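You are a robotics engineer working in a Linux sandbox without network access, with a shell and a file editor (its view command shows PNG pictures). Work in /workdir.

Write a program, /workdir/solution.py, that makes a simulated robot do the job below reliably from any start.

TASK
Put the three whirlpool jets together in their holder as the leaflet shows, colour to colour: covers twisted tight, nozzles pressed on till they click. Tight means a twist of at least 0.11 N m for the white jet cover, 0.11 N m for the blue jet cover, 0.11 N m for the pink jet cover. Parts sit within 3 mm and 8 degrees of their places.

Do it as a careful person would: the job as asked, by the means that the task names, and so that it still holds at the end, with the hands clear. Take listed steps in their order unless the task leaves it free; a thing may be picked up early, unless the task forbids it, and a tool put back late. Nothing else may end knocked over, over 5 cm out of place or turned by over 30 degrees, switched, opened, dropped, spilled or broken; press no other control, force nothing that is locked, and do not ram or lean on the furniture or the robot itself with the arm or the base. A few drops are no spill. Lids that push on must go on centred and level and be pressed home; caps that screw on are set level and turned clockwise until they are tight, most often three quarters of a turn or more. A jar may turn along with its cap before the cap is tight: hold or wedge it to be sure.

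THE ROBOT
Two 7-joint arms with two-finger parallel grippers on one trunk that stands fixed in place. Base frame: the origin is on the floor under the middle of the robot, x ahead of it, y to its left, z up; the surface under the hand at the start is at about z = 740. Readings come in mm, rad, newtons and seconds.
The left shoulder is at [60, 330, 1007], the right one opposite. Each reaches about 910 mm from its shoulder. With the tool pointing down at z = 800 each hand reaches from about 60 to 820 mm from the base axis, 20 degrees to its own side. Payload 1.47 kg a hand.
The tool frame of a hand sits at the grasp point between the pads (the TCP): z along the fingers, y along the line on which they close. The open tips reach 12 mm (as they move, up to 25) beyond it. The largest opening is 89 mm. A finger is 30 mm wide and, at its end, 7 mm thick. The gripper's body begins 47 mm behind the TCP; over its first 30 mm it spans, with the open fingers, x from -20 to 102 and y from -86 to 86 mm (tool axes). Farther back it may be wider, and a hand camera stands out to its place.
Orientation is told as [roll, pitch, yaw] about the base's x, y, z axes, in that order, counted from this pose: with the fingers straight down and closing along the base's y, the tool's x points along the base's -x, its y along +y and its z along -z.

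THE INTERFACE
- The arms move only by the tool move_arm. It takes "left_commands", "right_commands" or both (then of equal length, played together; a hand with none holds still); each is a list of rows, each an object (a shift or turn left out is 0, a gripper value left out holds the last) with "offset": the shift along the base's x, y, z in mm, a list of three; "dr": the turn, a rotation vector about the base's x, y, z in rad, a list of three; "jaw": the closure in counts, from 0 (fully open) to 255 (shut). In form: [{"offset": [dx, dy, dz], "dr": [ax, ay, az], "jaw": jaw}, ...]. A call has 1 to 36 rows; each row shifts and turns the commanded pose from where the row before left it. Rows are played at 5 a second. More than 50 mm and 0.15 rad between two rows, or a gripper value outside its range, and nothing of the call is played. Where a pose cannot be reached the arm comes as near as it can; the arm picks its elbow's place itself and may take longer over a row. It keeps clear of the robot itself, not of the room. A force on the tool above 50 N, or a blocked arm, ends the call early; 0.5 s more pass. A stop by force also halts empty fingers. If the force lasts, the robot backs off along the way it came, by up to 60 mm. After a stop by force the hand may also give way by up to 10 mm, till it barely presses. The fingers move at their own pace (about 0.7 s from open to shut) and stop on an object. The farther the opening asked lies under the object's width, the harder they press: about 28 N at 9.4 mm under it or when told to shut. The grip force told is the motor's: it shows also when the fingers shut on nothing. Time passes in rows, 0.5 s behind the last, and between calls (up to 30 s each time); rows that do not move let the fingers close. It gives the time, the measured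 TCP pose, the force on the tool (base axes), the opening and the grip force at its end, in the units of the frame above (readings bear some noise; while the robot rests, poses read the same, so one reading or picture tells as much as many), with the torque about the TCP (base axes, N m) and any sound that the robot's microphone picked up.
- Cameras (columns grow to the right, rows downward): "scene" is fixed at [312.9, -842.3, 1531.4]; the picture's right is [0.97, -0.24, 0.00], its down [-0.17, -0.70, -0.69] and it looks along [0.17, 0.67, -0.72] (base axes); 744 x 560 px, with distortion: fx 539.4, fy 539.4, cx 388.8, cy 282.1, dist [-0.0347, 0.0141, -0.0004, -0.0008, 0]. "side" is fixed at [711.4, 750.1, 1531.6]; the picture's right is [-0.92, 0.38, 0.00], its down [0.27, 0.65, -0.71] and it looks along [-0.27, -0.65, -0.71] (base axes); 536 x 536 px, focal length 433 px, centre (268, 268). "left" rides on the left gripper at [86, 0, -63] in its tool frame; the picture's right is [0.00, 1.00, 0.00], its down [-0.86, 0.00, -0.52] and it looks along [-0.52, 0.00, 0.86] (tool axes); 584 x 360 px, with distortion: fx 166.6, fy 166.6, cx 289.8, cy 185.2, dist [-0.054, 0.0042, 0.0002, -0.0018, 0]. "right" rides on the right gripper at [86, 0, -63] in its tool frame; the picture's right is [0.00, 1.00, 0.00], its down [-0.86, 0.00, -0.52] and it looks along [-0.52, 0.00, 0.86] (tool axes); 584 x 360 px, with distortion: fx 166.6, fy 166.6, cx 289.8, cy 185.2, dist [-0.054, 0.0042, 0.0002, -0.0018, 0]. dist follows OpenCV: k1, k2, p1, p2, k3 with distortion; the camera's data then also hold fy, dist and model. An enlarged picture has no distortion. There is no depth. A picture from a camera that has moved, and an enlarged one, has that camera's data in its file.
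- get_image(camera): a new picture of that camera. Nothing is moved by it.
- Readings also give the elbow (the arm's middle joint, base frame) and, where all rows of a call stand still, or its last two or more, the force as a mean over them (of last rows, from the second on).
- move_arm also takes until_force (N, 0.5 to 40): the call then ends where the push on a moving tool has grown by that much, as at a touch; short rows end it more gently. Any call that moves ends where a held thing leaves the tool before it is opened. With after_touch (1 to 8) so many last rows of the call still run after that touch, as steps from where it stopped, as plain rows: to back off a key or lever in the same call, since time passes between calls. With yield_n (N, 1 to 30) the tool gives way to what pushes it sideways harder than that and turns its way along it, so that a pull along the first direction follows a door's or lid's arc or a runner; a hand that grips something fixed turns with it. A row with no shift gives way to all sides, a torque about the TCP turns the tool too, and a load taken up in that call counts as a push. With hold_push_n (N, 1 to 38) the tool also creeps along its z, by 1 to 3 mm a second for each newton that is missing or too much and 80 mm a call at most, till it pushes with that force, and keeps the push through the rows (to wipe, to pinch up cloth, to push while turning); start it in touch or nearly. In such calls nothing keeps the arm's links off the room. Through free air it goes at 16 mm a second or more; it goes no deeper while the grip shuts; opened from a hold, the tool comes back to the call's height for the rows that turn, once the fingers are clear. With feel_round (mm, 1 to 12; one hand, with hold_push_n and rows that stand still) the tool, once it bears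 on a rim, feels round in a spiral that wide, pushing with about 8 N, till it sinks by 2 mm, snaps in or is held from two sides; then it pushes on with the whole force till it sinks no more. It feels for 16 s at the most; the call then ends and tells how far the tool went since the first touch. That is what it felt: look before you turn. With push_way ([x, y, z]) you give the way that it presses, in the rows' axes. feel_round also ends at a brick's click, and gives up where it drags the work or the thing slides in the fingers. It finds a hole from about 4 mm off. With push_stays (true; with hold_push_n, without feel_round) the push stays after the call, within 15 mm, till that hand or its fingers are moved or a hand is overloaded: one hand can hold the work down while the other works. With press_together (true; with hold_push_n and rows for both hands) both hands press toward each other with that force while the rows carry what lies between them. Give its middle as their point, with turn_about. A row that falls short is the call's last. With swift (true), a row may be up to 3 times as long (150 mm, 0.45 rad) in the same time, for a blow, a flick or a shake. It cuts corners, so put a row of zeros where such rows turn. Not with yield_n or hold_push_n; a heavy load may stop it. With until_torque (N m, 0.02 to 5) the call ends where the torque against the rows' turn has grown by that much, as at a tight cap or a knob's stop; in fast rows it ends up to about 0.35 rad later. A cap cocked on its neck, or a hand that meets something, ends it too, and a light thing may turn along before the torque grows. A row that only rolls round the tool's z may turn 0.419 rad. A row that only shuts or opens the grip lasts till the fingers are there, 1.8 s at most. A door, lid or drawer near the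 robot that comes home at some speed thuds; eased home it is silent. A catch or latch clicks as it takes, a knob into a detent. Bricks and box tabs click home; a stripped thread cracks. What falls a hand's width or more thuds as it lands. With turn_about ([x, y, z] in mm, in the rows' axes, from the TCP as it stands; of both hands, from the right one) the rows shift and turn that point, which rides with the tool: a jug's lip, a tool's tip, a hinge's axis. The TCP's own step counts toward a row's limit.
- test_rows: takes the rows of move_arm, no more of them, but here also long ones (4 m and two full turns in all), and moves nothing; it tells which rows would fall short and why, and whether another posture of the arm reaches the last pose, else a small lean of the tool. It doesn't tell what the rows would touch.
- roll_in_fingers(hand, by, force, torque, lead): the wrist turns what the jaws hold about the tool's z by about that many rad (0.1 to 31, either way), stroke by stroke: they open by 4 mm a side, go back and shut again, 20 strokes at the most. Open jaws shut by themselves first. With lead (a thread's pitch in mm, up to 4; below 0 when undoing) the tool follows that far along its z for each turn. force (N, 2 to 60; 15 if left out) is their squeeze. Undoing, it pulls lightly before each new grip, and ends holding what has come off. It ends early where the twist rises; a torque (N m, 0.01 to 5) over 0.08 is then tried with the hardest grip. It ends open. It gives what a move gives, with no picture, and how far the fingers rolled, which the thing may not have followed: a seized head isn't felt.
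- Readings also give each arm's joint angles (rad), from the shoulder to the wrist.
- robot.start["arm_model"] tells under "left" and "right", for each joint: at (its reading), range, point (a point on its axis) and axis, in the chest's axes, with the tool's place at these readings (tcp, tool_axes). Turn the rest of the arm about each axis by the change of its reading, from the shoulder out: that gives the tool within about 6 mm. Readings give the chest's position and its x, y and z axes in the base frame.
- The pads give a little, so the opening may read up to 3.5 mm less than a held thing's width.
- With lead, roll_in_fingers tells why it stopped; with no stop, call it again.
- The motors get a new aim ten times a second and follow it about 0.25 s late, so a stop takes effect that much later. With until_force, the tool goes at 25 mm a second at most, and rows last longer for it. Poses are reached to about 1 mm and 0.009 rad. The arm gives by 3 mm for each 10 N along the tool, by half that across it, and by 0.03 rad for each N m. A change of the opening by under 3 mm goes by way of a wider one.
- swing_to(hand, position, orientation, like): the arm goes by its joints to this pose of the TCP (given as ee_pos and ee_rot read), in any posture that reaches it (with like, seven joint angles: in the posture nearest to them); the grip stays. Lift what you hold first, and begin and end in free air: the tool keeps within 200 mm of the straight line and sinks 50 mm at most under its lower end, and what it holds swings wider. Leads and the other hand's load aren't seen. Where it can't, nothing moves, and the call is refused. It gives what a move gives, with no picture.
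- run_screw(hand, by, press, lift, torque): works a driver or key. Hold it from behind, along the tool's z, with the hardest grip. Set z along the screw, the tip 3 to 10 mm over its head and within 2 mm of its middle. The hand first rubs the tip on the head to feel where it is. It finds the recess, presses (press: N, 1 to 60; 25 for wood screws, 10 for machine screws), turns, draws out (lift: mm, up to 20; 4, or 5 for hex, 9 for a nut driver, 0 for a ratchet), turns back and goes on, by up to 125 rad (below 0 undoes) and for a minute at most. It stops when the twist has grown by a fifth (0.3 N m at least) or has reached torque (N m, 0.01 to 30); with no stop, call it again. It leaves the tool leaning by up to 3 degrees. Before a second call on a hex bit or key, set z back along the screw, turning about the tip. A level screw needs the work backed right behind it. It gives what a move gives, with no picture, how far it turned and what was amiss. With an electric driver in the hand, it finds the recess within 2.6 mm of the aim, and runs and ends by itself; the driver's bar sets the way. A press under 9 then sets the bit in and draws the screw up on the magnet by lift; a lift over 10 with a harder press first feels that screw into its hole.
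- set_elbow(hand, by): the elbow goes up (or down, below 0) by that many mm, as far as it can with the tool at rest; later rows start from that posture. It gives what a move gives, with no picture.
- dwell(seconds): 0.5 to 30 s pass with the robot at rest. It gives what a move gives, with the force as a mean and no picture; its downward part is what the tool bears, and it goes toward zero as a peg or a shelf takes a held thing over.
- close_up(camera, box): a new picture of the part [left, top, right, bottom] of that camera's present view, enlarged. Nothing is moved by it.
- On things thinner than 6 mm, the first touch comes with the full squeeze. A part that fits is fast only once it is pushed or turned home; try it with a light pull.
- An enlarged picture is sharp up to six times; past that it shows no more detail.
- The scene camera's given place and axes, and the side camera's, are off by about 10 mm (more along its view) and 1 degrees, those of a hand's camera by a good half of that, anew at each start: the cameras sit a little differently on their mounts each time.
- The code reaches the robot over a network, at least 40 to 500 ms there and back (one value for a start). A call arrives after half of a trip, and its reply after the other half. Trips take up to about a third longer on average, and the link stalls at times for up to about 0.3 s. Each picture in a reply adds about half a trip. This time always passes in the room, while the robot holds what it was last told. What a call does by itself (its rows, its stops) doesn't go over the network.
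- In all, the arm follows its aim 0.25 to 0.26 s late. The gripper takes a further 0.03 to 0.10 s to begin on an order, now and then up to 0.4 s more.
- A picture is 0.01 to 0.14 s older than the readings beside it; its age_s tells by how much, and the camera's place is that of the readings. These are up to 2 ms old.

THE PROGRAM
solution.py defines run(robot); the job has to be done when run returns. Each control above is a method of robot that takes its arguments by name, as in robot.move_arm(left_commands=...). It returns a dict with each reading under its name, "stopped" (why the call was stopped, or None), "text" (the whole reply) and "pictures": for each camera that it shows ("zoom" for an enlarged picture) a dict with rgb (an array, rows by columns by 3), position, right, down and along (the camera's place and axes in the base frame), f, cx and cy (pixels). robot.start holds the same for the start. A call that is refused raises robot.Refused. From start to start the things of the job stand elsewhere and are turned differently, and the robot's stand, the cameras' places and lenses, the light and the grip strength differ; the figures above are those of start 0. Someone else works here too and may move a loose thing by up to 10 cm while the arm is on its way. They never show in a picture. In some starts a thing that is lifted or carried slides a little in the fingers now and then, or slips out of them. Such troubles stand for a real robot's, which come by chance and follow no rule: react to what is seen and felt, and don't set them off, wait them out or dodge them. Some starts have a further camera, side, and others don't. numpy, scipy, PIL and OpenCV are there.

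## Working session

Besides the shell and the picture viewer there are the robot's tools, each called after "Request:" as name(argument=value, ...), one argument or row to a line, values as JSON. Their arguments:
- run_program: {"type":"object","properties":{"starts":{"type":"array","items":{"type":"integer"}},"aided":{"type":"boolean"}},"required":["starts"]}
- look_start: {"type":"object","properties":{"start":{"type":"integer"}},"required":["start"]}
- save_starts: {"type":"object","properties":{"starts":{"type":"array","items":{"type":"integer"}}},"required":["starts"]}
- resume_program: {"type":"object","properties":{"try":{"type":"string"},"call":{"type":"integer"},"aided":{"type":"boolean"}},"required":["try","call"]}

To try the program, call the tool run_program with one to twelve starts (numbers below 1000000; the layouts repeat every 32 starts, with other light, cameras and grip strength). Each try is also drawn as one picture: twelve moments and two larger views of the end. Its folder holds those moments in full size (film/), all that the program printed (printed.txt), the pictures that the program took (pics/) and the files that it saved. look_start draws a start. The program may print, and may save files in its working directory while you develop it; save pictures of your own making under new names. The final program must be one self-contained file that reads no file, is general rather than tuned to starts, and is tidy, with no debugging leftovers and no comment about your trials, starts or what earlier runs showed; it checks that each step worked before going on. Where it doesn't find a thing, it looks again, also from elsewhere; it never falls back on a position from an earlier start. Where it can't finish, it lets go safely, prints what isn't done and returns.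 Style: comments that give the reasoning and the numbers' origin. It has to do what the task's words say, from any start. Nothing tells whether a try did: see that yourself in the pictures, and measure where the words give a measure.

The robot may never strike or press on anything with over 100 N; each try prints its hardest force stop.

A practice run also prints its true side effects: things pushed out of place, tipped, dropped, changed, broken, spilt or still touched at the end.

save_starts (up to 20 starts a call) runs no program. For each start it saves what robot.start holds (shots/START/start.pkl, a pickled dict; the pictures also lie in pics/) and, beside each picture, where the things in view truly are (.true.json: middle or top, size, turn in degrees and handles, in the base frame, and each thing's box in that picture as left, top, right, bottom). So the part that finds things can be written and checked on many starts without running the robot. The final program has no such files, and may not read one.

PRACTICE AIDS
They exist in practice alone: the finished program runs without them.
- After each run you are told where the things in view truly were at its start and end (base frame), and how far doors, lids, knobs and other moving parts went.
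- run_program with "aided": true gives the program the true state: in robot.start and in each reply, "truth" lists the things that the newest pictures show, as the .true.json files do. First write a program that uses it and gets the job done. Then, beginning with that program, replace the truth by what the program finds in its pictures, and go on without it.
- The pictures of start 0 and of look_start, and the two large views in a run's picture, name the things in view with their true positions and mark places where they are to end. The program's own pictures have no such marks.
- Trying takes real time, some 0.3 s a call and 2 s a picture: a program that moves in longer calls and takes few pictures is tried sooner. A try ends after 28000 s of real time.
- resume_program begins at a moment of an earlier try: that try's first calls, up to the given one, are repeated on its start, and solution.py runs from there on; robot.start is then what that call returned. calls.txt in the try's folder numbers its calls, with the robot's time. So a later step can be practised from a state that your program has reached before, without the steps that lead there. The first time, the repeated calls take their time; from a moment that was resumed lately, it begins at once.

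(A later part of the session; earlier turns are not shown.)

```bash
cd /workdir; cat src/j_job.py
```

```text
# ----------------------------------------------------------------------------------------------
# The job
# ----------------------------------------------------------------------------------------------

# Twice the 0.11 N m that count as tight; the fingers hold 0.5.
TIGHT = 0.22
STILL = {'offset': [0.0, 0.0, 0.0]}


class Job(Hands):
    def __init__(self, robot):
        super().__init__(robot)
        # The seats that are still empty, in the leaflet's order: each step is done for all three jets.
        self.seats = [Seat(shape, ring, stud) for shape in SHAPES for ring in (2, 0, 1)
                      for stud in ((1, -1) if shape is NOZZLE else (0,))]

    # Finding

    def set_up(self):
        holder, _ = max((find_holder(arm.lens) for arm in self.arms), key=lambda found: found[1])
        for arm in self.arms:
            self.use(arm)
            holder = self.measure_holder(holder)
            self.survey(arm)
        self.table.map_ground(holder)

    def measure_holder(self, guess):
        """Calibrate the working arm's camera on the holder. If that fails, the holder is sought anew from higher up."""
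        arm = self.arm
        for offset in (0.0, 25.0, -15.0):
            try:
                if offset:
                    self.hover(np.array([430.0 + 2 * offset, arm.side * (80.0 - 2 * offset), TABLE + 290.0]))
                    guess, _ = find_holder(arm.look())
                else:
                    # The arm may start with its elbow far out. Up here there is free air to swing it in.
                    arm.swing(arm.aim)
                arm.mount, arm.holder = calibrate(guess, calibration_views(arm, guess, offset))
                return arm.holder
            except Trouble as trouble:
                self.tell(trouble)
        raise GiveUp('the holder was not found')

    def lacks(self, seat):
        """Whether fewer parts of this seat's kind are known than are still needed."""
        return len(self.parts_for(seat)) < sum(other.kind == seat.kind for other in self.seats)

    def hunt_round(self, seat, near, distance):
        """While a part is lacking, hunt for it at strange patches, on wider parts and on the holder, nearest first."""
        shape, holder = seat.shape, self.arm.holder
        places = [(middle, 15.0 + radius) for middle, radius in self.table.strange_patches()
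                  if radius < 2 * shape.radius + 6]
        places += [(part.middle, part.shape.radius + shape.radius) for part in self.table.loose
                   if part.shape.radius > 1.5 * shape.radius]
        # A part that leans on the plate's edge has its middle up to a radius beyond it.
        places += [(holder.apply([np.mean(PLATE_X), y, 0.0]), np.ptp(PLATE_X) / 2 + shape.radius + 10.0)
                   for y in (-RING_PITCH, 0.0, RING_PITCH)]
        for centre, reach in sorted(places, key=lambda place: apart(place[0], near) - 0.5 * place[1]):
            if self.lacks(seat) and apart(centre, near) < distance + reach:
                try:
                    self.hunt(shape, centre, reach)
                except Trouble as trouble:
                    # One place that the hand can't get over must not end the search.
                    self.tell(trouble)
                    self.rest(self.arm)

    def search(self, seat, near):
        """Look for a part that has gone from a place. One that was moved or has fallen lies within 200 of it."""
        if self.lacks(seat):
            self.scan_from(at_height(near, TABLE + 190.0))
            self.hunt_round(seat, near, 200.0)

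    def wider_searches(self, seat):
        """Search the whole table again, pausing after each stage."""
        yield
        for shift in (0.0, -70.0):
            for part in self.table.loose:
                part.sure = part.fallen or (part.sure and part.shape is not seat.shape)
            for arm in sorted(self.arms, key=lambda other: other is not self.arm):
                self.survey(arm, shift)
                self.table.map_ground(arm.holder)
                yield
            self.table.doubtful = []
            self.hunt_round(seat, self.arm.holder.p, np.inf)
            yield
            for _, part in sorted(self.table.doubtful, key=lambda fit: -fit[0]):
                if self.lacks(seat) and seat.takes(part):
                    self.table.add(part)
            yield

    def parts_for(self, seat):
        return [part for part in self.table.loose if seat.takes(part)]

    def grasps(self, seat):
        """Grasps of the parts for this seat, or None. Fallen parts come first, as they may lie in the way."""
        parts = self.parts_for(seat)
        for part in parts:
            if part.fallen:
                yield best_grasp(self.table, self.arms, self.arm, [part], seat)
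                yield wall_grasp(self.table, self.arms, part)
        yield best_grasp(self.table, self.arms, self.arm, [part for part in parts if not part.fallen], seat)

    def choose(self, seat):
        """A grasp of a part for this seat."""
        for _ in self.wider_searches(seat):
            for part in self.parts_for(seat):
                if is_wedged(self.arm.holder, part):
                    self.push_out(part)
                    self.search(seat, part.middle)
            for grasp in filter(None, self.grasps(seat)):
                return grasp
        raise GiveUp(f'no {seat.shape.name} was found that a hand can take')

    def look_again(self, seat, part):
        """A part wasn't seen well where it was thought to stand: it has been moved, or it lies askew."""
        self.tell(f'the {part.shape.name} is not seen where it was')
        self.table.forget(part)
        self.search(seat, part.middle)
        for other in self.parts_for(seat):
            if not other.fallen and apart(other.middle, part.middle) < 12:
                self.table.forget(other)
                self.hunt(part.shape, other.middle, 25.0)

    def try_grasp(self, seat, grasp):
        """Go to a part, look at it once more and take it. If it lies otherwise than planned, gives a new grasp."""
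        arm, part, shape = grasp.arm, grasp.part, grasp.part.shape
        dbg('GRASP', arm.name, shape.name, part.pose.p, 'yaw/tip', *yaw_and_tipping(grasp.pose.R), 'wound', arm.wound(grasp.pose), 'stretch', arm.stretch(grasp.pose), 'cost', grasp.cost, 'gap', grasp.gap, part.fallen)  #DBG
        self.use(arm)
        # A fallen part has just been seen from three sides. Wide open, the fingers hide less of a standing one.
        gap = grasp.gap if part.fallen else FULL_GAP
        self.travel(self.clear_of_things(grasp.pose.shifted((HOVER - shape.tips) * UP), gap), gap)
        if part.fallen:
            return self.grip(grasp)
        seen = self.see(Part(shape, upright(part.pose, arm.holder.p[2]), part.ring), 12.0)
        if not (seen and seen.sure):
            self.look_again(seat, part)
            return self.choose(seat)
        part.pose, part.ring = seen.pose, seen.ring
        exact = best_grasp(self.table, self.arms, arm, filter(seat.takes, [part]), seat)
        if exact and exact.arm is arm and angle_between(exact.pose, grasp.pose) < 0.6:
            return self.grip(exact)
        return exact or self.choose(seat)

    def pick_up(self, seat):
        grasp = self.choose(seat)
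        for _ in range(6):
            try:
                grasp = self.try_grasp(seat, grasp)
            except Trouble:
                self.table.failed.append(grasp.pose)
                raise
            if self.arm.load:
                return
        raise Trouble(f'the {seat.shape.name} could not be seen well enough')

    # Assembling

    def find_seat(self, seat):
        """Look at what is to carry the part. Gives the seat's pose, or None if that isn't seen in its place."""
        arm = self.arm
        nominal = seat.pose(arm.holder)
        if seat.shape is HOUSING:
            view = arm.zoom(nominal.apply([10.0, 0.0, 0.0]), 75.0)
            holder, share = refine([view], arm.holder, holder_edges, SLIDE + SPIN, (6.0, 3.0, 2.0))
            dbg('RING', share, seat.pose(holder).p - nominal.p, holder.yaw)  #DBG
            return seat.pose(holder) if share > FITS else None
        expected = seat.base.pose(arm.holder)
        base = self.see(Part(seat.base.shape, expected, seat.ring), 4.0)
        if base is None:
            return None
        # A cover's studs are taken as seen, whichever end is which; a housing's yaw is that of the slot.
        yaw = expected.yaw + (wrap(base.pose.yaw - expected.yaw, np.pi) if seat.shape is NOZZLE else 0.0)
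        return Pose(base.pose.p, about_z(yaw)) @ seat.on_base()

    def approach(self, seat):
        """Bring the load to 15 mm over its entry. Gives the pose in which it is to end."""
        arm, shape = self.arm, seat.shape
        tool = seating(arm, arm.load.pose, seat, arm.winding)[1]
        look = look_pose(tool, shape)
        z = self.safe_height(look, tool)
        for higher in (4.0, 30.0):
            self.travel(Pose(at_height(look.p, z + higher), look.R))
            target = self.find_seat(seat)
            if target:
                break
        else:
            raise Trouble(f'the seat of the {shape.name} is not seen as it should be')
        yaw = (tool @ arm.load.pose).yaw
        if shape.period:
            yaw = target.yaw + shape.period * round(wrap(yaw - target.yaw) / shape.period)
        goal = Pose(target.p, about_z(yaw))
        tool = goal @ arm.load.pose.inverse()
        arm.go(Pose(at_height(tool.p, z), tool.R), tool.shifted((seat.entry + 15.0) * UP), step=(12.0, 5.0))
        return goal

    def above(self, goal):
        """How far the load's underside is over its seat."""
        return float((self.arm.pose @ self.arm.load.pose).p[2] - goal.p[2])

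    def enter(self, seat, goal, force, past):
        """Line the load up as it sits in the fingers now, and lower it till it bears or is so far past its seat."""
        arm = self.arm
        if self.above(goal) < seat.entry + 7.0:
            arm.go(arm.aim.shifted((seat.entry + 15.0 - self.above(goal)) * UP), step=3.0)
        self.measure_load()
        arm.go((goal @ arm.load.pose.inverse()).shifted((seat.entry + 3.0) * UP), step=1.5)
        arm.settle()
        dbg('LINED', (arm.pose @ arm.load.pose).p - goal.p)  #DBG
        arm.lower(arm.pose.p[2] - self.above(goal) - past, force)
        dbg('SUNK', (arm.pose @ arm.load.pose).p - goal.p, self.link.reply.get('heard'))  #DBG
        self.check_hold()

    def feel_in(self, seat, goal):
        """If the load bears on the top of its pin, rim or stud, feel round for the way in."""
        arm = self.arm
        if self.above(goal) > seat.entry - 2.0:
            arm.play([STILL] * 3, hold_push_n=TOUCH, feel_round=4.0)
            arm.aim = arm.pose
            dbg('FELT', (arm.pose @ arm.load.pose).p - goal.p)  #DBG
            self.check_hold()

    def sink(self, seat, goal, home):
        """Lower the load onto its seat. It has to come within home of it."""
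        # A housing that stops short lies on its lug, beside the slot. The slot leaves 0.02 rad to each side.
        # A cover has one try, as it can't be lifted straight off again.
        for angle in {HOUSING: (0.0, 0.02, -0.02, 0.0, 0.04, -0.04), COVER: (0.0,)}.get(seat.shape, (0.0, 0.0)):
            self.enter(seat, Pose(goal.p, about_z(angle) @ goal.R), TOUCH, 3.0)
            # Held by its pin, a housing would only rock under a push.
            if seat.shape is not HOUSING:
                self.feel_in(seat, goal)
            if self.above(goal) < home:
                return
        raise Trouble(f'the {seat.shape.name} stopped {self.above(goal):.0f} mm over its seat')

    def twist(self, goal):
        """Turn the cover clockwise under a light push till it is tight."""
        arm = self.arm
        start = yaw_and_tipping(arm.pose.R)[0]
        options = dict(hold_push_n=6.0, turn_about=((goal.p - arm.pose.p) * [1, 1, 0]).tolist())
        # The twist begins to grow after 2.4 rad. From there the rows are short, so that the stop is gentle.
        stopped = (arm.play([{'dr': [0, 0, -0.13]}] * 18, until_torque=TIGHT, **options)
                   or arm.play([{'dr': [0, 0, -0.035]}] * 34, until_torque=TIGHT, **options))
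        arm.aim = arm.pose
        turned = (start - yaw_and_tipping(arm.pose.R)[0] + 0.5) % (2 * np.pi) - 0.5
        dbg('TWIST', stopped, turned, self.above(goal))  #DBG
        self.check_hold()
        if 'torque' not in str(stopped) or turned < COVER_TURN - 0.4:
            # Undone again, or the housing would come up with it.
            rows = int(turned / 0.13) + 1
            arm.play([{'dr': [0, 0, turned / rows]}] * rows, **dict(options, hold_push_n=2.0))
            arm.aim = arm.pose
            raise Trouble(f'the cover did not come tight; it turned by {np.degrees(turned):.0f} degrees')

    def press(self, seat, goal):
        """Press a nozzle home. Tells whether it was heard to click, which takes about 9 N."""
        arm = self.arm
        for feel in (False, True):
            # The arm gives under the push, so it is aimed well past the seat.
            self.enter(seat, goal, 15.0, 9.0)
            if 'snap' in self.link.heard:
                return True
            if feel:
                self.feel_in(seat, goal)
            if self.above(goal) < seat.entry - 2.0:
                arm.lower(arm.pose.p[2] - self.above(goal) - 9.0, 10.0)
            # One that is down may be fast without having been heard; lifting it would lift the jet.
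            if 'snap' in self.link.heard or self.above(goal) < 1.5:
                return 'snap' in self.link.heard
        raise Trouble(f'the nozzle did not click; it stopped {self.above(goal):.0f} mm over its seat')

    def is_seated(self, part):
        """Whether a part that was let go is seen on its seat. One picture may deceive, so three check a no."""
        seen = self.see(part, 4.0)
        if seen and apart(seen.middle, part.middle) < 3.0:
            return True
        for other in self.hunt(part.shape, part.middle, 25.0):
            if np.linalg.norm(other.middle - part.middle) + part.shape.radius * other.pose.tilt < 3.5:
                self.table.forget(other)
                return True
        return False

    def assemble(self, seat):
        arm, shape = self.arm, seat.shape
        goal = self.approach(seat)
        self.link.heard = ''
        if shape is NOZZLE:
            is_fast = self.press(seat, goal)
        elif shape is COVER:
            self.sink(seat, goal, COVER_DRAW + 2.5)
            self.twist(goal)
            is_fast = True
        else:
            self.sink(seat, goal, 2.0 if shape is HOUSING else 2.5)
            is_fast = False
        # Up till the fingertips are 15 over the jet.
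        self.let_go(max(seat.entry, shape.height, COVER.height - COVER_TOP) + 15.0 - shape.tips)
        arm.go(arm.aim.shifted(15.0 * UP), gap=FULL_GAP, step=5.0)
        part = Part(shape, goal, seat.ring)
        if not is_fast and not self.is_seated(part):
            raise Trouble(f'the {shape.name} is not on its seat')
        self.table.placed.append(part)

    def fill(self, seat):
        """Get a part onto its seat. It may have to be set down on the way, or be found again after a mishap."""
        dbg('=====', seat.shape.name, seat.ring, seat.stud, len(_LOG)); _checkpoint(self)  #DBG
        mishap = None
        for _ in range(14):
            try:
                if mishap is not None:
                    self.back_off()
                    place, mishap = mishap, None
                    if not self.arm.load:
                        self.search(seat, place)
                if not self.arm.load:
                    self.pick_up(seat)
                arm = self.arm
                if not arm.load.fallen and seating(arm, arm.load.pose, seat, 0.0):
                    return self.assemble(seat)
                if not self.put_down(seat):
                    self.search(seat, arm.pose.p)
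            except Trouble as trouble:
                self.tell(trouble)
                mishap = self.arm.pose.p if mishap is None else mishap
        raise GiveUp(f'the {seat.shape.name} could not be put on its seat')

    def stands_flat(self, cover):
        """Whether a finished jet is down in its ring.

        A level cover fits by over 0.8. With the lug on an ear of the slot it leans, and fits by under 0.6.
        """
        views = self.look_round(cover.pose.p, COVER.radius + 12)
        # The seat is taken by the measure of the arm that looks, whose height may be 0.7 off.
        seat = Seat(COVER, cover.ring).pose(self.arm.holder)
        shares = [[locate(view, COVER, seat.shifted(z * UP), 4.0)[1] for view in views] for z in (0.0, -0.7, 0.7)]
        dbg('FLAT', cover.ring, np.array(shares))  #DBG
        return np.median(shares, axis=1).max() > 0.7

    def reseat(self, cover):
        """Turn a jet to and fro by its knob under a light push, so that its lug drops into the slot."""
        grasp = best_grasp(self.table, self.arms, self.arm, [cover], Seat(COVER, cover.ring))
        if grasp is None:
            raise Trouble(f'no hand can take jet {cover.ring + 1}')
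        # The lug on an ear lifts the jet's middle by 3.5.
        arm, grasp.pose = grasp.arm, grasp.pose.shifted(3.5 * UP)
        self.use(arm)
        self.travel(self.clear_of_things(grasp.pose, grasp.gap), grasp.gap)
        self.close_on(grasp)
        options = dict(hold_push_n=3.0, turn_about=((cover.pose.p - arm.pose.p) * [1, 1, 0]).tolist())
        # Backward too weakly to undo the cover, and forward till it is sure to be tight.
        arm.play([{'dr': [0, 0, 0.008]}] * 18, until_torque=TIGHT / 2, **options)
        arm.play([{'dr': [0, 0, -0.01]}] * 36, until_torque=TIGHT, **options)
        arm.aim = arm.pose
        self.let_go(HOVER)

    def inspect(self, cover):
        for _ in range(4):
            try:
                if self.stands_flat(cover):
                    return
                self.tell(f'jet {cover.ring + 1} is not down in its ring')
                self.reseat(cover)
            except Trouble as trouble:
                self.tell(trouble)
                self.back_off()
        raise GiveUp(f'jet {cover.ring + 1} does not stand flat in its ring')

    def work(self):
        self.set_up()
        while self.seats:
            self.fill(self.seats[0])
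            self.seats.pop(0)
        for part in self.table.placed:
            if part.shape is COVER:
                self.inspect(part)

    def finish(self):
        """Set down whatever is still held, and take both hands clear of the table."""
        for arm in sorted(self.arms, key=lambda other: other is not self.arm):
            self.arm = arm
            try:
                if arm.gap < FULL_GAP - 5.0:
                    self.back_off()
                if arm.load:
                    self.put_down(self.seats[0])
            except Trouble as trouble:
                self.tell(trouble)
                # Then it is left where it first bears, straight below.
                if arm.load:
                    arm.lower(TABLE, TOUCH / 2)
            try:
                if arm.load:
                    self.let_go(HOVER)
                self.rest(arm)
            except Trouble as trouble:
                self.tell(trouble)

    def tell(self, news):
        dbg('TROUBLE', news)  #DBG
        print(f'{self.link.reply["clock"]:.0f} s: {news}.')


def run(robot):
    job = Job(robot)
    outcome = 'All three jets are put together.'
    try:
        job.work()
    except Exception as reason:
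        dbg(_tb.format_exc())  #DBG
        # Whatever the cause, the hands still have to let go safely.
        missing = ', '.join(f'{seat.shape.name} of jet {seat.ring + 1}' for seat in job.seats)
        outcome = f'Not done: {reason}. Not in place: {missing or "no other part"}.'
    job.finish()
    print(outcome)
```

```bash
cd /workdir; cat src/d_arm.py; cat src/b_shapes.py
```

```text
# ----------------------------------------------------------------------------------------------
# An arm with its gripper and camera
# ----------------------------------------------------------------------------------------------

FULL_GAP = 89.0
FINGER_HALF = 15.0
# Shoulder to wrist. The arm folds to 125 and stretches to 630; some of that is kept so that it can be steered.
WRIST_REACH = (140.0, 618.0)
# Leaning farther one way brings the wrist down among the parts, the other way the camera.
LEAN_RANGE = (-0.9, 0.33)
# How far a hand may go past the middle without meeting the other arm at rest.
OTHER_SIDE = 200.0
# Lengths of a row, played at 5 a second, and its turn, which has to stay under 0.15.
FAST, CARRY = 40.0, 25.0
ROW_TURN = 0.14


class Trouble(Exception):
    """A step did not work."""


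class FellShort(Trouble):
    """An arm's joints did not let it follow."""


class GiveUp(Exception):
    """The job can't be finished."""


def tool_axes(yaw, lean=0.0):
    """Fingers down, turned by yaw; lean > 0 tips them away from the camera's side."""
    return about_z(yaw) @ turn([0.0, -lean, 0.0]) @ np.diag([-1.0, 1.0, -1.0])


def yaw_and_tipping(axes):
    """A tool's axes as a yaw and the level rotation vector that then tips it from the vertical."""
    across = np.cross(-UP, axes[:, 2])
    size = np.linalg.norm(across)
    tipping = across * np.arctan2(size, -axes[2, 2]) / max(size, 1e-9)
    return heading(turn(-tipping) @ axes[:, 1]) - np.pi / 2, tipping


def tip_depth(gap):
    """How far the tips reach beyond the TCP: they swing on 55 mm links (fitted to table touches)."""
    return 25.3 - 55.0 + np.sqrt(55.0 ** 2 - (gap / 2 - 8.5) ** 2)


def hand_hulls(gap):
    """The body and each finger's plate, rib and links as the corners of convex bodies, in the tool's axes."""
    tip, face = tip_depth(gap), gap / 2
    hulls = [box_corners((-38, 30), (-56, 56), (-75, -47))]
    for side in (1, -1):
        hulls.append(box_corners((-15, 15), (side * face, side * (face + 7)), (tip - 40, tip)))
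        hulls.append(box_corners((-8, 8), (side * face, side * (face + 14)), (tip - 45, tip - 8)))
        hulls.append(np.vstack([box_corners((-17, 17), (side * face, side * (face + 21)), (tip - 36,)),
                                box_corners((-19, 19), (side * 5, side * (face / 2 + 64)), (-47,))]))
    return hulls


class Arm:
    def __init__(self, link, name):
        self.link, self.name = link, name
        self.side = 1 if name == 'left' else -1
        model = link.robot.start['arm_model'][name]
        self.shoulder = np.array(link.robot.start['chest position']) + model['point'][1]
        self.lens = View(link.robot.start['pictures'][name])
        self.camera_in_tool = self.pose.inverse() @ self.lens.given
        self.mount = np.zeros(6)
        # The part in the fingers, with its pose in the tool's frame, and the gap that holds it.
        self.load, self.width = None, 0.0
        # Each arm errs by about 1 mm and each camera has its own cast, so each keeps its own measures.
        self.holder = self.table_hue = self.label_hues = None
        self.aim = self.pose

    def reading(self, key):
        return self.link.reply[f'{self.name}_{key}']

    @property
    def pose(self):
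        return Pose(np.array(self.reading('ee_pos'), float),
                    Rotation.from_euler('xyz', self.reading('ee_rot')).as_matrix() @ tool_axes(0.0))

    @property
    def gap(self):
        return float(self.reading('finger_gap'))

    def bearing(self, point):
        return heading(point - self.shoulder)

    def wound(self, pose):
        """About how far the last joint is wound from its near end, 0 to 2 pi, in this pose."""
        return (self.side * (yaw_and_tipping(pose.R)[0] - self.bearing(pose.p))) % (2 * np.pi)

    @property
    def winding(self):
        """How far it is wound now. Where the wrist is nearly straight, the forearm may have taken over its turn."""
        joint, wound = self.reading('joint angles')[6] + np.pi, self.wound(self.pose)
        return joint if abs(wrap(joint - wound)) < 1.5 else wound

    def stretch(self, pose):
        """From the shoulder to the wrist, which lies 247 behind the TCP and 76 toward the shoulder."""
        z = pose.R[:, 2]
        outward = level(self.bearing(pose.p))
        outward -= (outward @ z) * z
        return float(np.linalg.norm(pose.p - 247.0 * z - 76.0 * outward / np.linalg.norm(outward) - self.shoulder))

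    def reaches(self, pose):
        # The wrist bends far only with the fingers pointing away from the shoulder.
        outward, sideways, _ = pose.R[:, 2] @ about_z(self.bearing(pose.p))
        return (-0.35 < outward < np.sin(0.01 - LEAN_RANGE[0]) and abs(sideways) < 0.52
                and self.side * pose.p[1] > -OTHER_SIDE and 0.15 < self.wound(pose) < 6.0
                and WRIST_REACH[0] < self.stretch(pose) < WRIST_REACH[1])

    def path(self, start, goal, winding, step):
        """Poses along a straight line; the yaw goes the way round that the last joint allows."""
        (yaw, tipping), (end_yaw, end_tipping) = yaw_and_tipping(start.R), yaw_and_tipping(goal.R)
        sweep = self.side * (self.wound(goal) - winding) + wrap(self.bearing(goal.p) - self.bearing(start.p))
        sweep += wrap(end_yaw - yaw - sweep)
        count = int(np.ceil(max(np.linalg.norm(goal.p - start.p) / step,
                                (abs(sweep) + np.linalg.norm(end_tipping - tipping)) / ROW_TURN, 0.5)))
        return [Pose(start.p + s * (goal.p - start.p),
                     turn(tipping + s * (end_tipping - tipping)) @ tool_axes(yaw + s * sweep))
                for s in np.linspace(0, 1, count + 1)]

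    def play(self, rows, **options):
        """Play rows, 36 to a call. Gives the reason of a stop, or None."""
        for first in range(0, len(rows), 36):
            stopped = self.link.call('move_arm', **{f'{self.name}_commands': rows[first:first + 36]},
                                     **options)['stopped']
            if stopped:
                return stopped
        return None

    def move(self, *goals, step=FAST, gap=None, **options):
        """Go through the goals in straight lines; step is one row's length, or a list of one a goal.

        Gives the reason of a stop, or None.
        """
        poses, winding = [self.aim], self.winding
        for goal, length in zip(goals, np.broadcast_to(step, len(goals))):
            poses += self.path(poses[-1], goal, winding, length)[1:]
            winding = self.wound(goal)
        rows = [{'offset': (b.p - a.p).tolist(), 'dr': rotvec(b.R @ a.R.T).tolist()} for a, b in zip(poses, poses[1:])]
        rows.append({'offset': [0.0, 0.0, 0.0]})
        if gap is not None:
            rows[0]['jaw'] = jaw_counts(gap)
        stopped = self.play(rows, **options)
        # Rows count from the commanded pose, which isn't told, so it is reckoned along. The readings
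        # can't stand in for it: a fast move lands up to 4 mm off, and slow rows take that back.
        self.aim = goals[-1] if not stopped and self.is_at(goals[-1]) else self.pose
        return stopped

    def go(self, *goals, **options):
        """A move through free air, which has to arrive."""
        stopped = self.move(*goals, **options)
        if not stopped and not self.is_at(goals[-1]):
            stopped = self.move(goals[-1], step=10.0)
        if stopped:
            raise Trouble(f'the {self.name} hand did not get through: {stopped}')
        if not self.is_at(goals[-1]):
            raise FellShort(f'the {self.name} hand fell short')

    def shift(self, offset):
        """Move the hand without any turn, as far as the arm follows."""
        count = int(np.linalg.norm(offset) / CARRY) + 1
        self.play([{'offset': (offset / count).tolist()}] * count)
        self.aim = self.pose

    def is_at(self, goal):
        return np.linalg.norm(self.pose.p - goal.p) < 8 and angle_between(self.pose, goal) < 0.05

    def settle(self, within=0.6):
        """Bring the fingertips to where they are aimed. Each landing scatters, so only most of a miss is corrected."""
        for _ in range(3):
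            miss = self.aim.apply([0, 0, 25.0]) - self.pose.apply([0, 0, 25.0])
            twist = rotvec(self.aim.R @ self.pose.R.T)
            if np.linalg.norm(miss * [1, 1, 0.6]) < within and np.linalg.norm(twist) < 0.015:
                return
            shift = miss - np.cross(twist, 25.0 * self.aim.R[:, 2])
            self.play(2 * [{'offset': (0.4 * shift).tolist(), 'dr': (0.4 * twist).tolist()}] + [{'offset': [0, 0, 0]}])

    def lower(self, z, force, step=1.5):
        """Straight down to that height of the TCP, or to a touch. Tells whether it touched."""
        goal = Pose(at_height(self.aim.p, z), self.aim.R)
        stopped = self.move(goal, step=step, until_force=force)
        if stopped:
            self.aim = Pose(at_height(goal.p, self.pose.p[2]), goal.R)
        return bool(stopped)

    @property
    def swivel(self):
        """The third joint reads zero when the elbow is in the upright plane through shoulder and wrist."""
        return abs(self.reading('joint angles')[2])

    @property
    def is_flipped(self):
        """The fifth joint rolls the forearm. Past a quarter turn, the wrist bends the other way than usual."""
        return abs(self.reading('joint angles')[4]) > 1.4

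    def swing(self, goal):
        """Go by the joints to a pose in the usual posture. Tells whether a way was found.

        The tool strays meanwhile, so it needs free air.
        """
        like = [-self.side * self.bearing(goal.p), 0.0, 0.0, 2.0, 0.0, 1.2, self.wound(goal) - np.pi]
        angles = Rotation.from_matrix(goal.R @ tool_axes(0.0).T).as_euler('xyz')
        try:
            self.link.call('swing_to', hand=self.name, position=goal.p.tolist(), orientation=angles.tolist(), like=like)
        except Trouble:
            return False
        self.aim = goal if self.is_at(goal) else self.pose
        return True

    def set_gap(self, gap):
        self.play([{'jaw': jaw_counts(gap)}])

    def with_hand(self, picture, with_load):
        view = View(picture, self.mount)
        for corners in hand_hulls(self.gap):
            # Widened by 0.7 for the blur, or by 10 as long as the camera's place isn't known.
            margin = 0.7 if self.mount.any() else 10.0
            view.cover(self.pose.apply(corners + margin * np.sign(corners - corners.mean(0))))
        if self.load and not with_load:
            view.cover((self.pose @ self.load.pose).apply(self.load.shape.hull(3.0)))
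        return view

    def look(self):
        """The hand camera's whole picture."""
        return self.with_hand(self.link.call('get_image', camera=self.name)['pictures'][self.name], False)

    def zoom(self, centre, radius, with_load=False):
        """An enlarged picture that holds the ball of that radius round the centre, as far as it is in view."""
        if not with_load:
            # A picture is up to 0.14 s older than the pose that comes with it, so the hand first comes to rest.
            self.link.call('dwell', seconds=0.5)
        whole = self.lens
        whole.given = self.pose @ self.camera_in_tool
        whole.set_mount(self.mount)
        sight = (centre - whole.camera.p) / np.linalg.norm(centre - whole.camera.p)
        across = np.linalg.svd(sight[None])[2][1:]
        size = np.array(whole.rgb.shape[1::-1], float)
        pixels = np.clip(whole.project(centre + arc(radius, 0, count=12)[:, :2] @ across), 0, size)
        # Past six times, an enlarged picture shows no more detail.
        half = size / 2 * np.clip(np.max(np.ptp(pixels, axis=0) / size), 1 / 6, 1)
        middle = np.clip((pixels.min(0) + pixels.max(0)) / 2, half, size - half)
        box = [int(round(v)) for v in np.append(middle - half, middle + half)]
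        return self.with_hand(self.link.call('close_up', camera=self.name, box=box)['pictures']['zoom'], with_load)


def jaw_counts(gap):
    return int(round(np.clip(255 * (1 - gap / FULL_GAP), 0, 255)))


class Link:
    """The robot, its latest readings and what it has heard."""

    def __init__(self, robot):
        self.robot, self.reply, self.heard = robot, robot.start, ''
        self.arms = [Arm(self, 'left'), Arm(self, 'right')]

    def call(self, name, **arguments):
        try:
            reply = getattr(self.robot, name)(**arguments)
        except self.robot.Refused as refusal:
            raise Trouble(f'{name} was refused: {refusal}') from refusal
        self.heard += str(reply.get('heard') or '')
        if 'left_ee_pos' in reply:
            self.reply = reply
        return reply


# ----------------------------------------------------------------------------------------------
# The things of the job. Sizes were measured in enlarged pictures from several sides, to about
# 0.3 mm. A part's frame has its origin in the middle of its underside and z along its axis.
# ----------------------------------------------------------------------------------------------

def arc(radius, z, centre=(0.0, 0.0), start=0.0, span=2 * np.pi, count=60):
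    """Edge points as rows of [point, tangent]."""
    a = start + span * (np.arange(count) + 0.5) / count
    return np.column_stack([centre[0] + radius * np.cos(a), centre[1] + radius * np.sin(a),
                            np.full(count, float(z)), -np.sin(a), np.cos(a), np.zeros(count)])


def segment(a, b, count):
    """Edge points along a straight edge, short of its corners."""
    a, b = np.array(a, float), np.array(b, float)
    points = a + np.linspace(0.12, 0.88, count)[:, None] * (b - a)
    return np.hstack([points, np.tile((b - a) / np.linalg.norm(b - a), (count, 1))])


def silhouette(profile, eye, count=90):
    """Edge points on the outline of a convex body of revolution, as seen from eye."""
    cloud = np.vstack([arc(r, z, count=96)[:, :3] for r, z in profile])
    sight = cloud.mean(0) - eye
    sight /= np.linalg.norm(sight)
    across = np.linalg.svd(sight[None])[2][1:]
    flat = (cloud - eye) @ across.T / ((cloud - eye) @ sight)[:, None]
    order = cv2.convexHull((1000 * flat).astype(np.float32), returnPoints=False)[:, 0]
    order = np.append(order, order[0])
    length = np.append(0, np.cumsum(np.linalg.norm(np.diff(flat[order], axis=0), axis=1)))
    where = (np.arange(count) + 0.5) / count * length[-1]
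    k = np.searchsorted(length, where) - 1
    a, b = cloud[order[k]], cloud[order[k + 1]]
    points = a + ((where - length[k]) / (length[k + 1] - length[k]))[:, None] * (b - a)
    return np.hstack([points, (b - a) / np.linalg.norm(b - a, axis=1)[:, None]])


def hidden_by_drum(points, eye, radius, bottom, top):
    """Which points lie behind an upright cylinder round the z axis."""
    hidden = np.zeros(len(points), bool)
    if eye[2] > top:
        for z in np.linspace(bottom, top, 9):
            share = (z - points[:, 2]) / (eye[2] - points[:, 2])
            crossing = points[:, :2] + share[:, None] * (eye[:2] - points[:, :2])
            hidden |= (share > 0) & (np.linalg.norm(crossing, axis=1) < radius)
    return hidden


RING_PITCH = 125.0
RING_INNER, RING_OUTER = 45.0, 51.1
PLATE_TOP, RING_TOP, LABEL_TOP = 7.7, 15.5, 8.3
LABEL_X = -67.3
PLATE_X, PLATE_Y = (-77.0, 60.0), 191.0


def holder_edges(eye):
    """The holder's frame: origin under the middle ring, y along the row, the slots toward -x."""
    edges = []
    for y in (-RING_PITCH, 0.0, RING_PITCH):
        # A colour label is 50 x 12 inside a black border 2 wide.
        for half_x, half_y in ((6.0, 25.0), (8.0, 27.0)):
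            corners = [(LABEL_X + sx * half_x, y + sy * half_y, LABEL_TOP)
                       for sx, sy in ((1, 1), (-1, 1), (-1, -1), (1, -1))]
            for k in range(4):
                edges.append(segment(corners[k - 1], corners[k], 5 if k % 2 else 12))
        # A ring shows its outer foot toward the eye; on its far side, its inner foot and outer top.
        for radius, z, toward in ((RING_OUTER, PLATE_TOP, True), (RING_OUTER, RING_TOP, False),
                                  (RING_INNER, PLATE_TOP, False)):
            ring = arc(radius, z, (0.0, y), -np.pi + 0.35, 2 * np.pi - 0.7, 40)
            outward = np.column_stack([ring[:, 4], -ring[:, 3]])
            facing = np.sum(outward * (eye[:2] - ring[:, :2]), axis=1) > 0
            edges.append(ring[facing == toward])
    return np.vstack(edges)


RIM_TOP, HOUSING_FLOOR = 28.0, 3.8
LUG_END, LUG_HALF, LUG_FOOT, LUG_TOP = 52.9, 5.9, 1.9, 10.7
STUD_CIRCLE, STUD_RADIUS, STUD_TOP, STUD_DOT = 34.0, 5.5, 20.0, 3.2
KNOB_RADIUS, COVER_TOP = 19.0, 12.3


def lug_edges(eye):
    """The outline of the housing's lug, a box along the housing's x. Its creases are left out: they glint."""
    front = eye[0] > LUG_END
    z = LUG_FOOT if front else LUG_TOP
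    edges = [segment((LUG_END, -LUG_HALF, z), (LUG_END, LUG_HALF, z), 8)]
    for y in (LUG_HALF, -LUG_HALF):
        side = eye[1] / y > 1
        z = LUG_FOOT if side else LUG_TOP
        edges.append(segment((45, y, z), (LUG_END, y, z), 8))
        if side != front:
            edges.append(segment((LUG_END, y, LUG_FOOT), (LUG_END, y, LUG_TOP), 6))
    edges = np.vstack(edges)
    return edges[~hidden_by_drum(edges[:, :3], eye, HOUSING.radius + 0.5, LUG_FOOT, RIM_TOP)]


def stud_edges(eye):
    """The black dots on the cover's two studs, which lie on the cover's x axis."""
    edges = np.vstack([arc(STUD_DOT, STUD_TOP, (x, 0.0), count=16) for x in (STUD_CIRCLE, -STUD_CIRCLE)])
    return edges[~hidden_by_drum(edges[:, :3], eye, KNOB_RADIUS + 0.5, STUD_TOP, COVER.height)]


def lathe(corners, spacing):
    """Points on the surface that a line through these (radius, z) corners sweeps round the z axis."""
    rings = [np.linspace(a, b, int(np.hypot(a[0] - b[0], a[1] - b[1]) / spacing) + 2)
             for a, b in zip(corners, corners[1:])]
    return np.vstack([arc(r, z, count=int(2 * np.pi * r / spacing) + 1)[:, :3] for r, z in np.vstack(rings)])


@dataclass(frozen=True, eq=False)
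class Shape:
    """A kind of part. Its outlines are given as (radius, z)."""
    name: str
    radius: float
    height: float
    profile: tuple          # the convex main body
    upper: tuple            # its upper side, from the axis to the rim
    circles: tuple          # the sharp circles that show from above
    skin: tuple             # a circle on which its colour shows
    grip: float             # its width where it is held
    tips: float             # height of the fingertips over its underside when it is held
    topples: float          # how far it can be tilted after a fall on the holder, which is 60 high at most
    below: tuple = ()       # the sharp circles that show from below
    hollow: float = 0.0     # how deep its underside is hollowed out inside its rim
    marks: object = None    # gives the edges that tell its yaw; None for a round part
    period: float = 0.0     # the turn after which it looks the same

    def round_edges(self, eye):
        slant = 0.25 * np.hypot(*eye[:2])
        circles = [c for c in self.circles if eye[2] > c[1] + slant] + [c for c in self.below if eye[2] < -slant]
        return np.vstack([silhouette(self.profile, eye)] + [arc(r, z) for r, z in circles])

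    def edges(self, eye):
        return np.vstack([self.round_edges(eye), self.marks(eye)]) if self.marks else self.round_edges(eye)

    def hull(self, margin=0.0):
        """A few points round the main body."""
        return np.vstack([arc(self.radius + margin, z, count=24)[:, :3]
                          for z in (-margin, self.profile[-1][1] + margin)])

    @cached_property
    def surface(self):
        """Points all over it, close enough to leave no cell of the map out."""
        points = [lathe(self.upper + ((self.radius, 0.0), (self.upper[0][0], 0.0)), 1.3)]
        if self is HOUSING:
            points.append(plan_grid((self.radius, LUG_END), (-LUG_HALF, LUG_HALF), LUG_TOP, 1.3).reshape(-1, 3))
        if self is COVER:
            stud = lathe(((0.0, STUD_TOP), (STUD_RADIUS, STUD_TOP)), 1.3)
            points += [stud + [x, 0.0, 0.0] for x in (STUD_CIRCLE, -STUD_CIRCLE)]
        return np.vstack(points)

    @cached_property
    def bearing_points(self):
        """Points that it can rest on. They lie 2 inside its rim, as a cell of the map is that wide."""
        rim = self.radius - 2.0
        corners = ((6.0, self.hollow), (rim, self.hollow)) + tuple((r - 2.0, z) for r, z in self.profile[1:])
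        return np.vstack([lathe(corners, 2.0 + self.radius / 10), arc(rim, 0.0, count=int(2.5 * rim))[:, :3]])


# The housing is as wide as the open hand, so it is held by its steel pin. The impeller is held by
# the hub above its vanes, the cover by its knob.
HOUSING = Shape('housing', 44.0, 32.0, profile=((44.0, 1.3), (44.0, 26.7), (43.0, RIM_TOP)),
                upper=((0.0, 32.0), (2.5, 32.0), (2.5, HOUSING_FLOOR), (40.0, HOUSING_FLOOR), (40.0, RIM_TOP),
                       (44.0, RIM_TOP)),
                circles=((40.0, RIM_TOP),), skin=(42.0, RIM_TOP), grip=5.5, tips=14.0, topples=0.6,
                marks=lug_edges, period=2 * np.pi)
BUSH = Shape('bush', 8.0, 8.0, profile=((8.0, 0.0), (8.0, 8.0)), upper=((4.0, 8.0), (8.0, 8.0)),
             circles=((8.0, 8.0), (4.25, 8.0)), below=((8.0, 0.0), (4.25, 0.0)), skin=(6.2, 8.0),
             grip=16.0, tips=1.3, topples=np.pi / 2)
# Below z = 6 the impeller's rim is a mirror, which shows no edge against the table.
IMPELLER = Shape('impeller', 26.0, 25.0, profile=((26.2, 6.0), (26.0, 8.0)),
                 upper=((3.0, 25.0), (8.0, 25.0), (8.0, 14.0), (26.0, 14.0)),
                 circles=((7.9, 25.0), (3.25, 25.0)), skin=(18.0, 8.0), grip=15.5, tips=15.5, topples=1.2)
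COVER = Shape('cover', 48.0, 32.3, profile=((48.0, 0.6), (48.0, 11.0), (47.1, COVER_TOP)),
              upper=((0.0, 32.3), (KNOB_RADIUS, 32.3), (KNOB_RADIUS, COVER_TOP), (48.0, COVER_TOP)),
              circles=(), skin=(43.0, COVER_TOP), grip=37.0, tips=17.0, topples=0.7, hollow=8.5,
              marks=stud_edges, period=np.pi)
NOZZLE = Shape('nozzle', 9.5, 17.5, profile=((9.5, 0.0), (9.5, 11.0), (8.3, 14.8), (6.15, 17.0), (4.0, 17.5)),
               upper=((0.0, 17.5), (4.0, 17.5), (8.3, 14.8), (9.5, 11.0)),
               circles=((3.95, 17.5),), below=((5.6, 0.7),), skin=(6.5, 16.7),
               grip=19.0, tips=3.0, topples=np.pi)
# In the leaflet's order.
SHAPES = (HOUSING, BUSH, IMPELLER, COVER, NOZZLE)
# These are alike for all jets; the others have their jet's colour.
PLAIN = (BUSH, IMPELLER)
# These fit between the pads whichever way they lie.
SMALL = (BUSH, NOZZLE)


@dataclass(eq=False)
class Part:
    shape: Shape
    pose: Pose
    ring: int = None        # the ring whose label has its colour; None where any ring will do
    sure: bool = True       # False while it has only been seen in part or poorly
    fallen: bool = False    # it may lie in any way, and not just upright on the table

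    @property
    def middle(self):
        return self.pose.apply([0.0, 0.0, self.shape.height / 2])

    @property
    def foot(self):
        """The point under its middle, at the height of its lowest point."""
        axis = self.pose.R[:, 2]
        corners = self.shape.upper + ((self.shape.radius, 0.0),)
        return at_height(self.middle, self.pose.p[2] + min(z * axis[2] - r * np.hypot(*axis[:2]) for r, z in corners))
```

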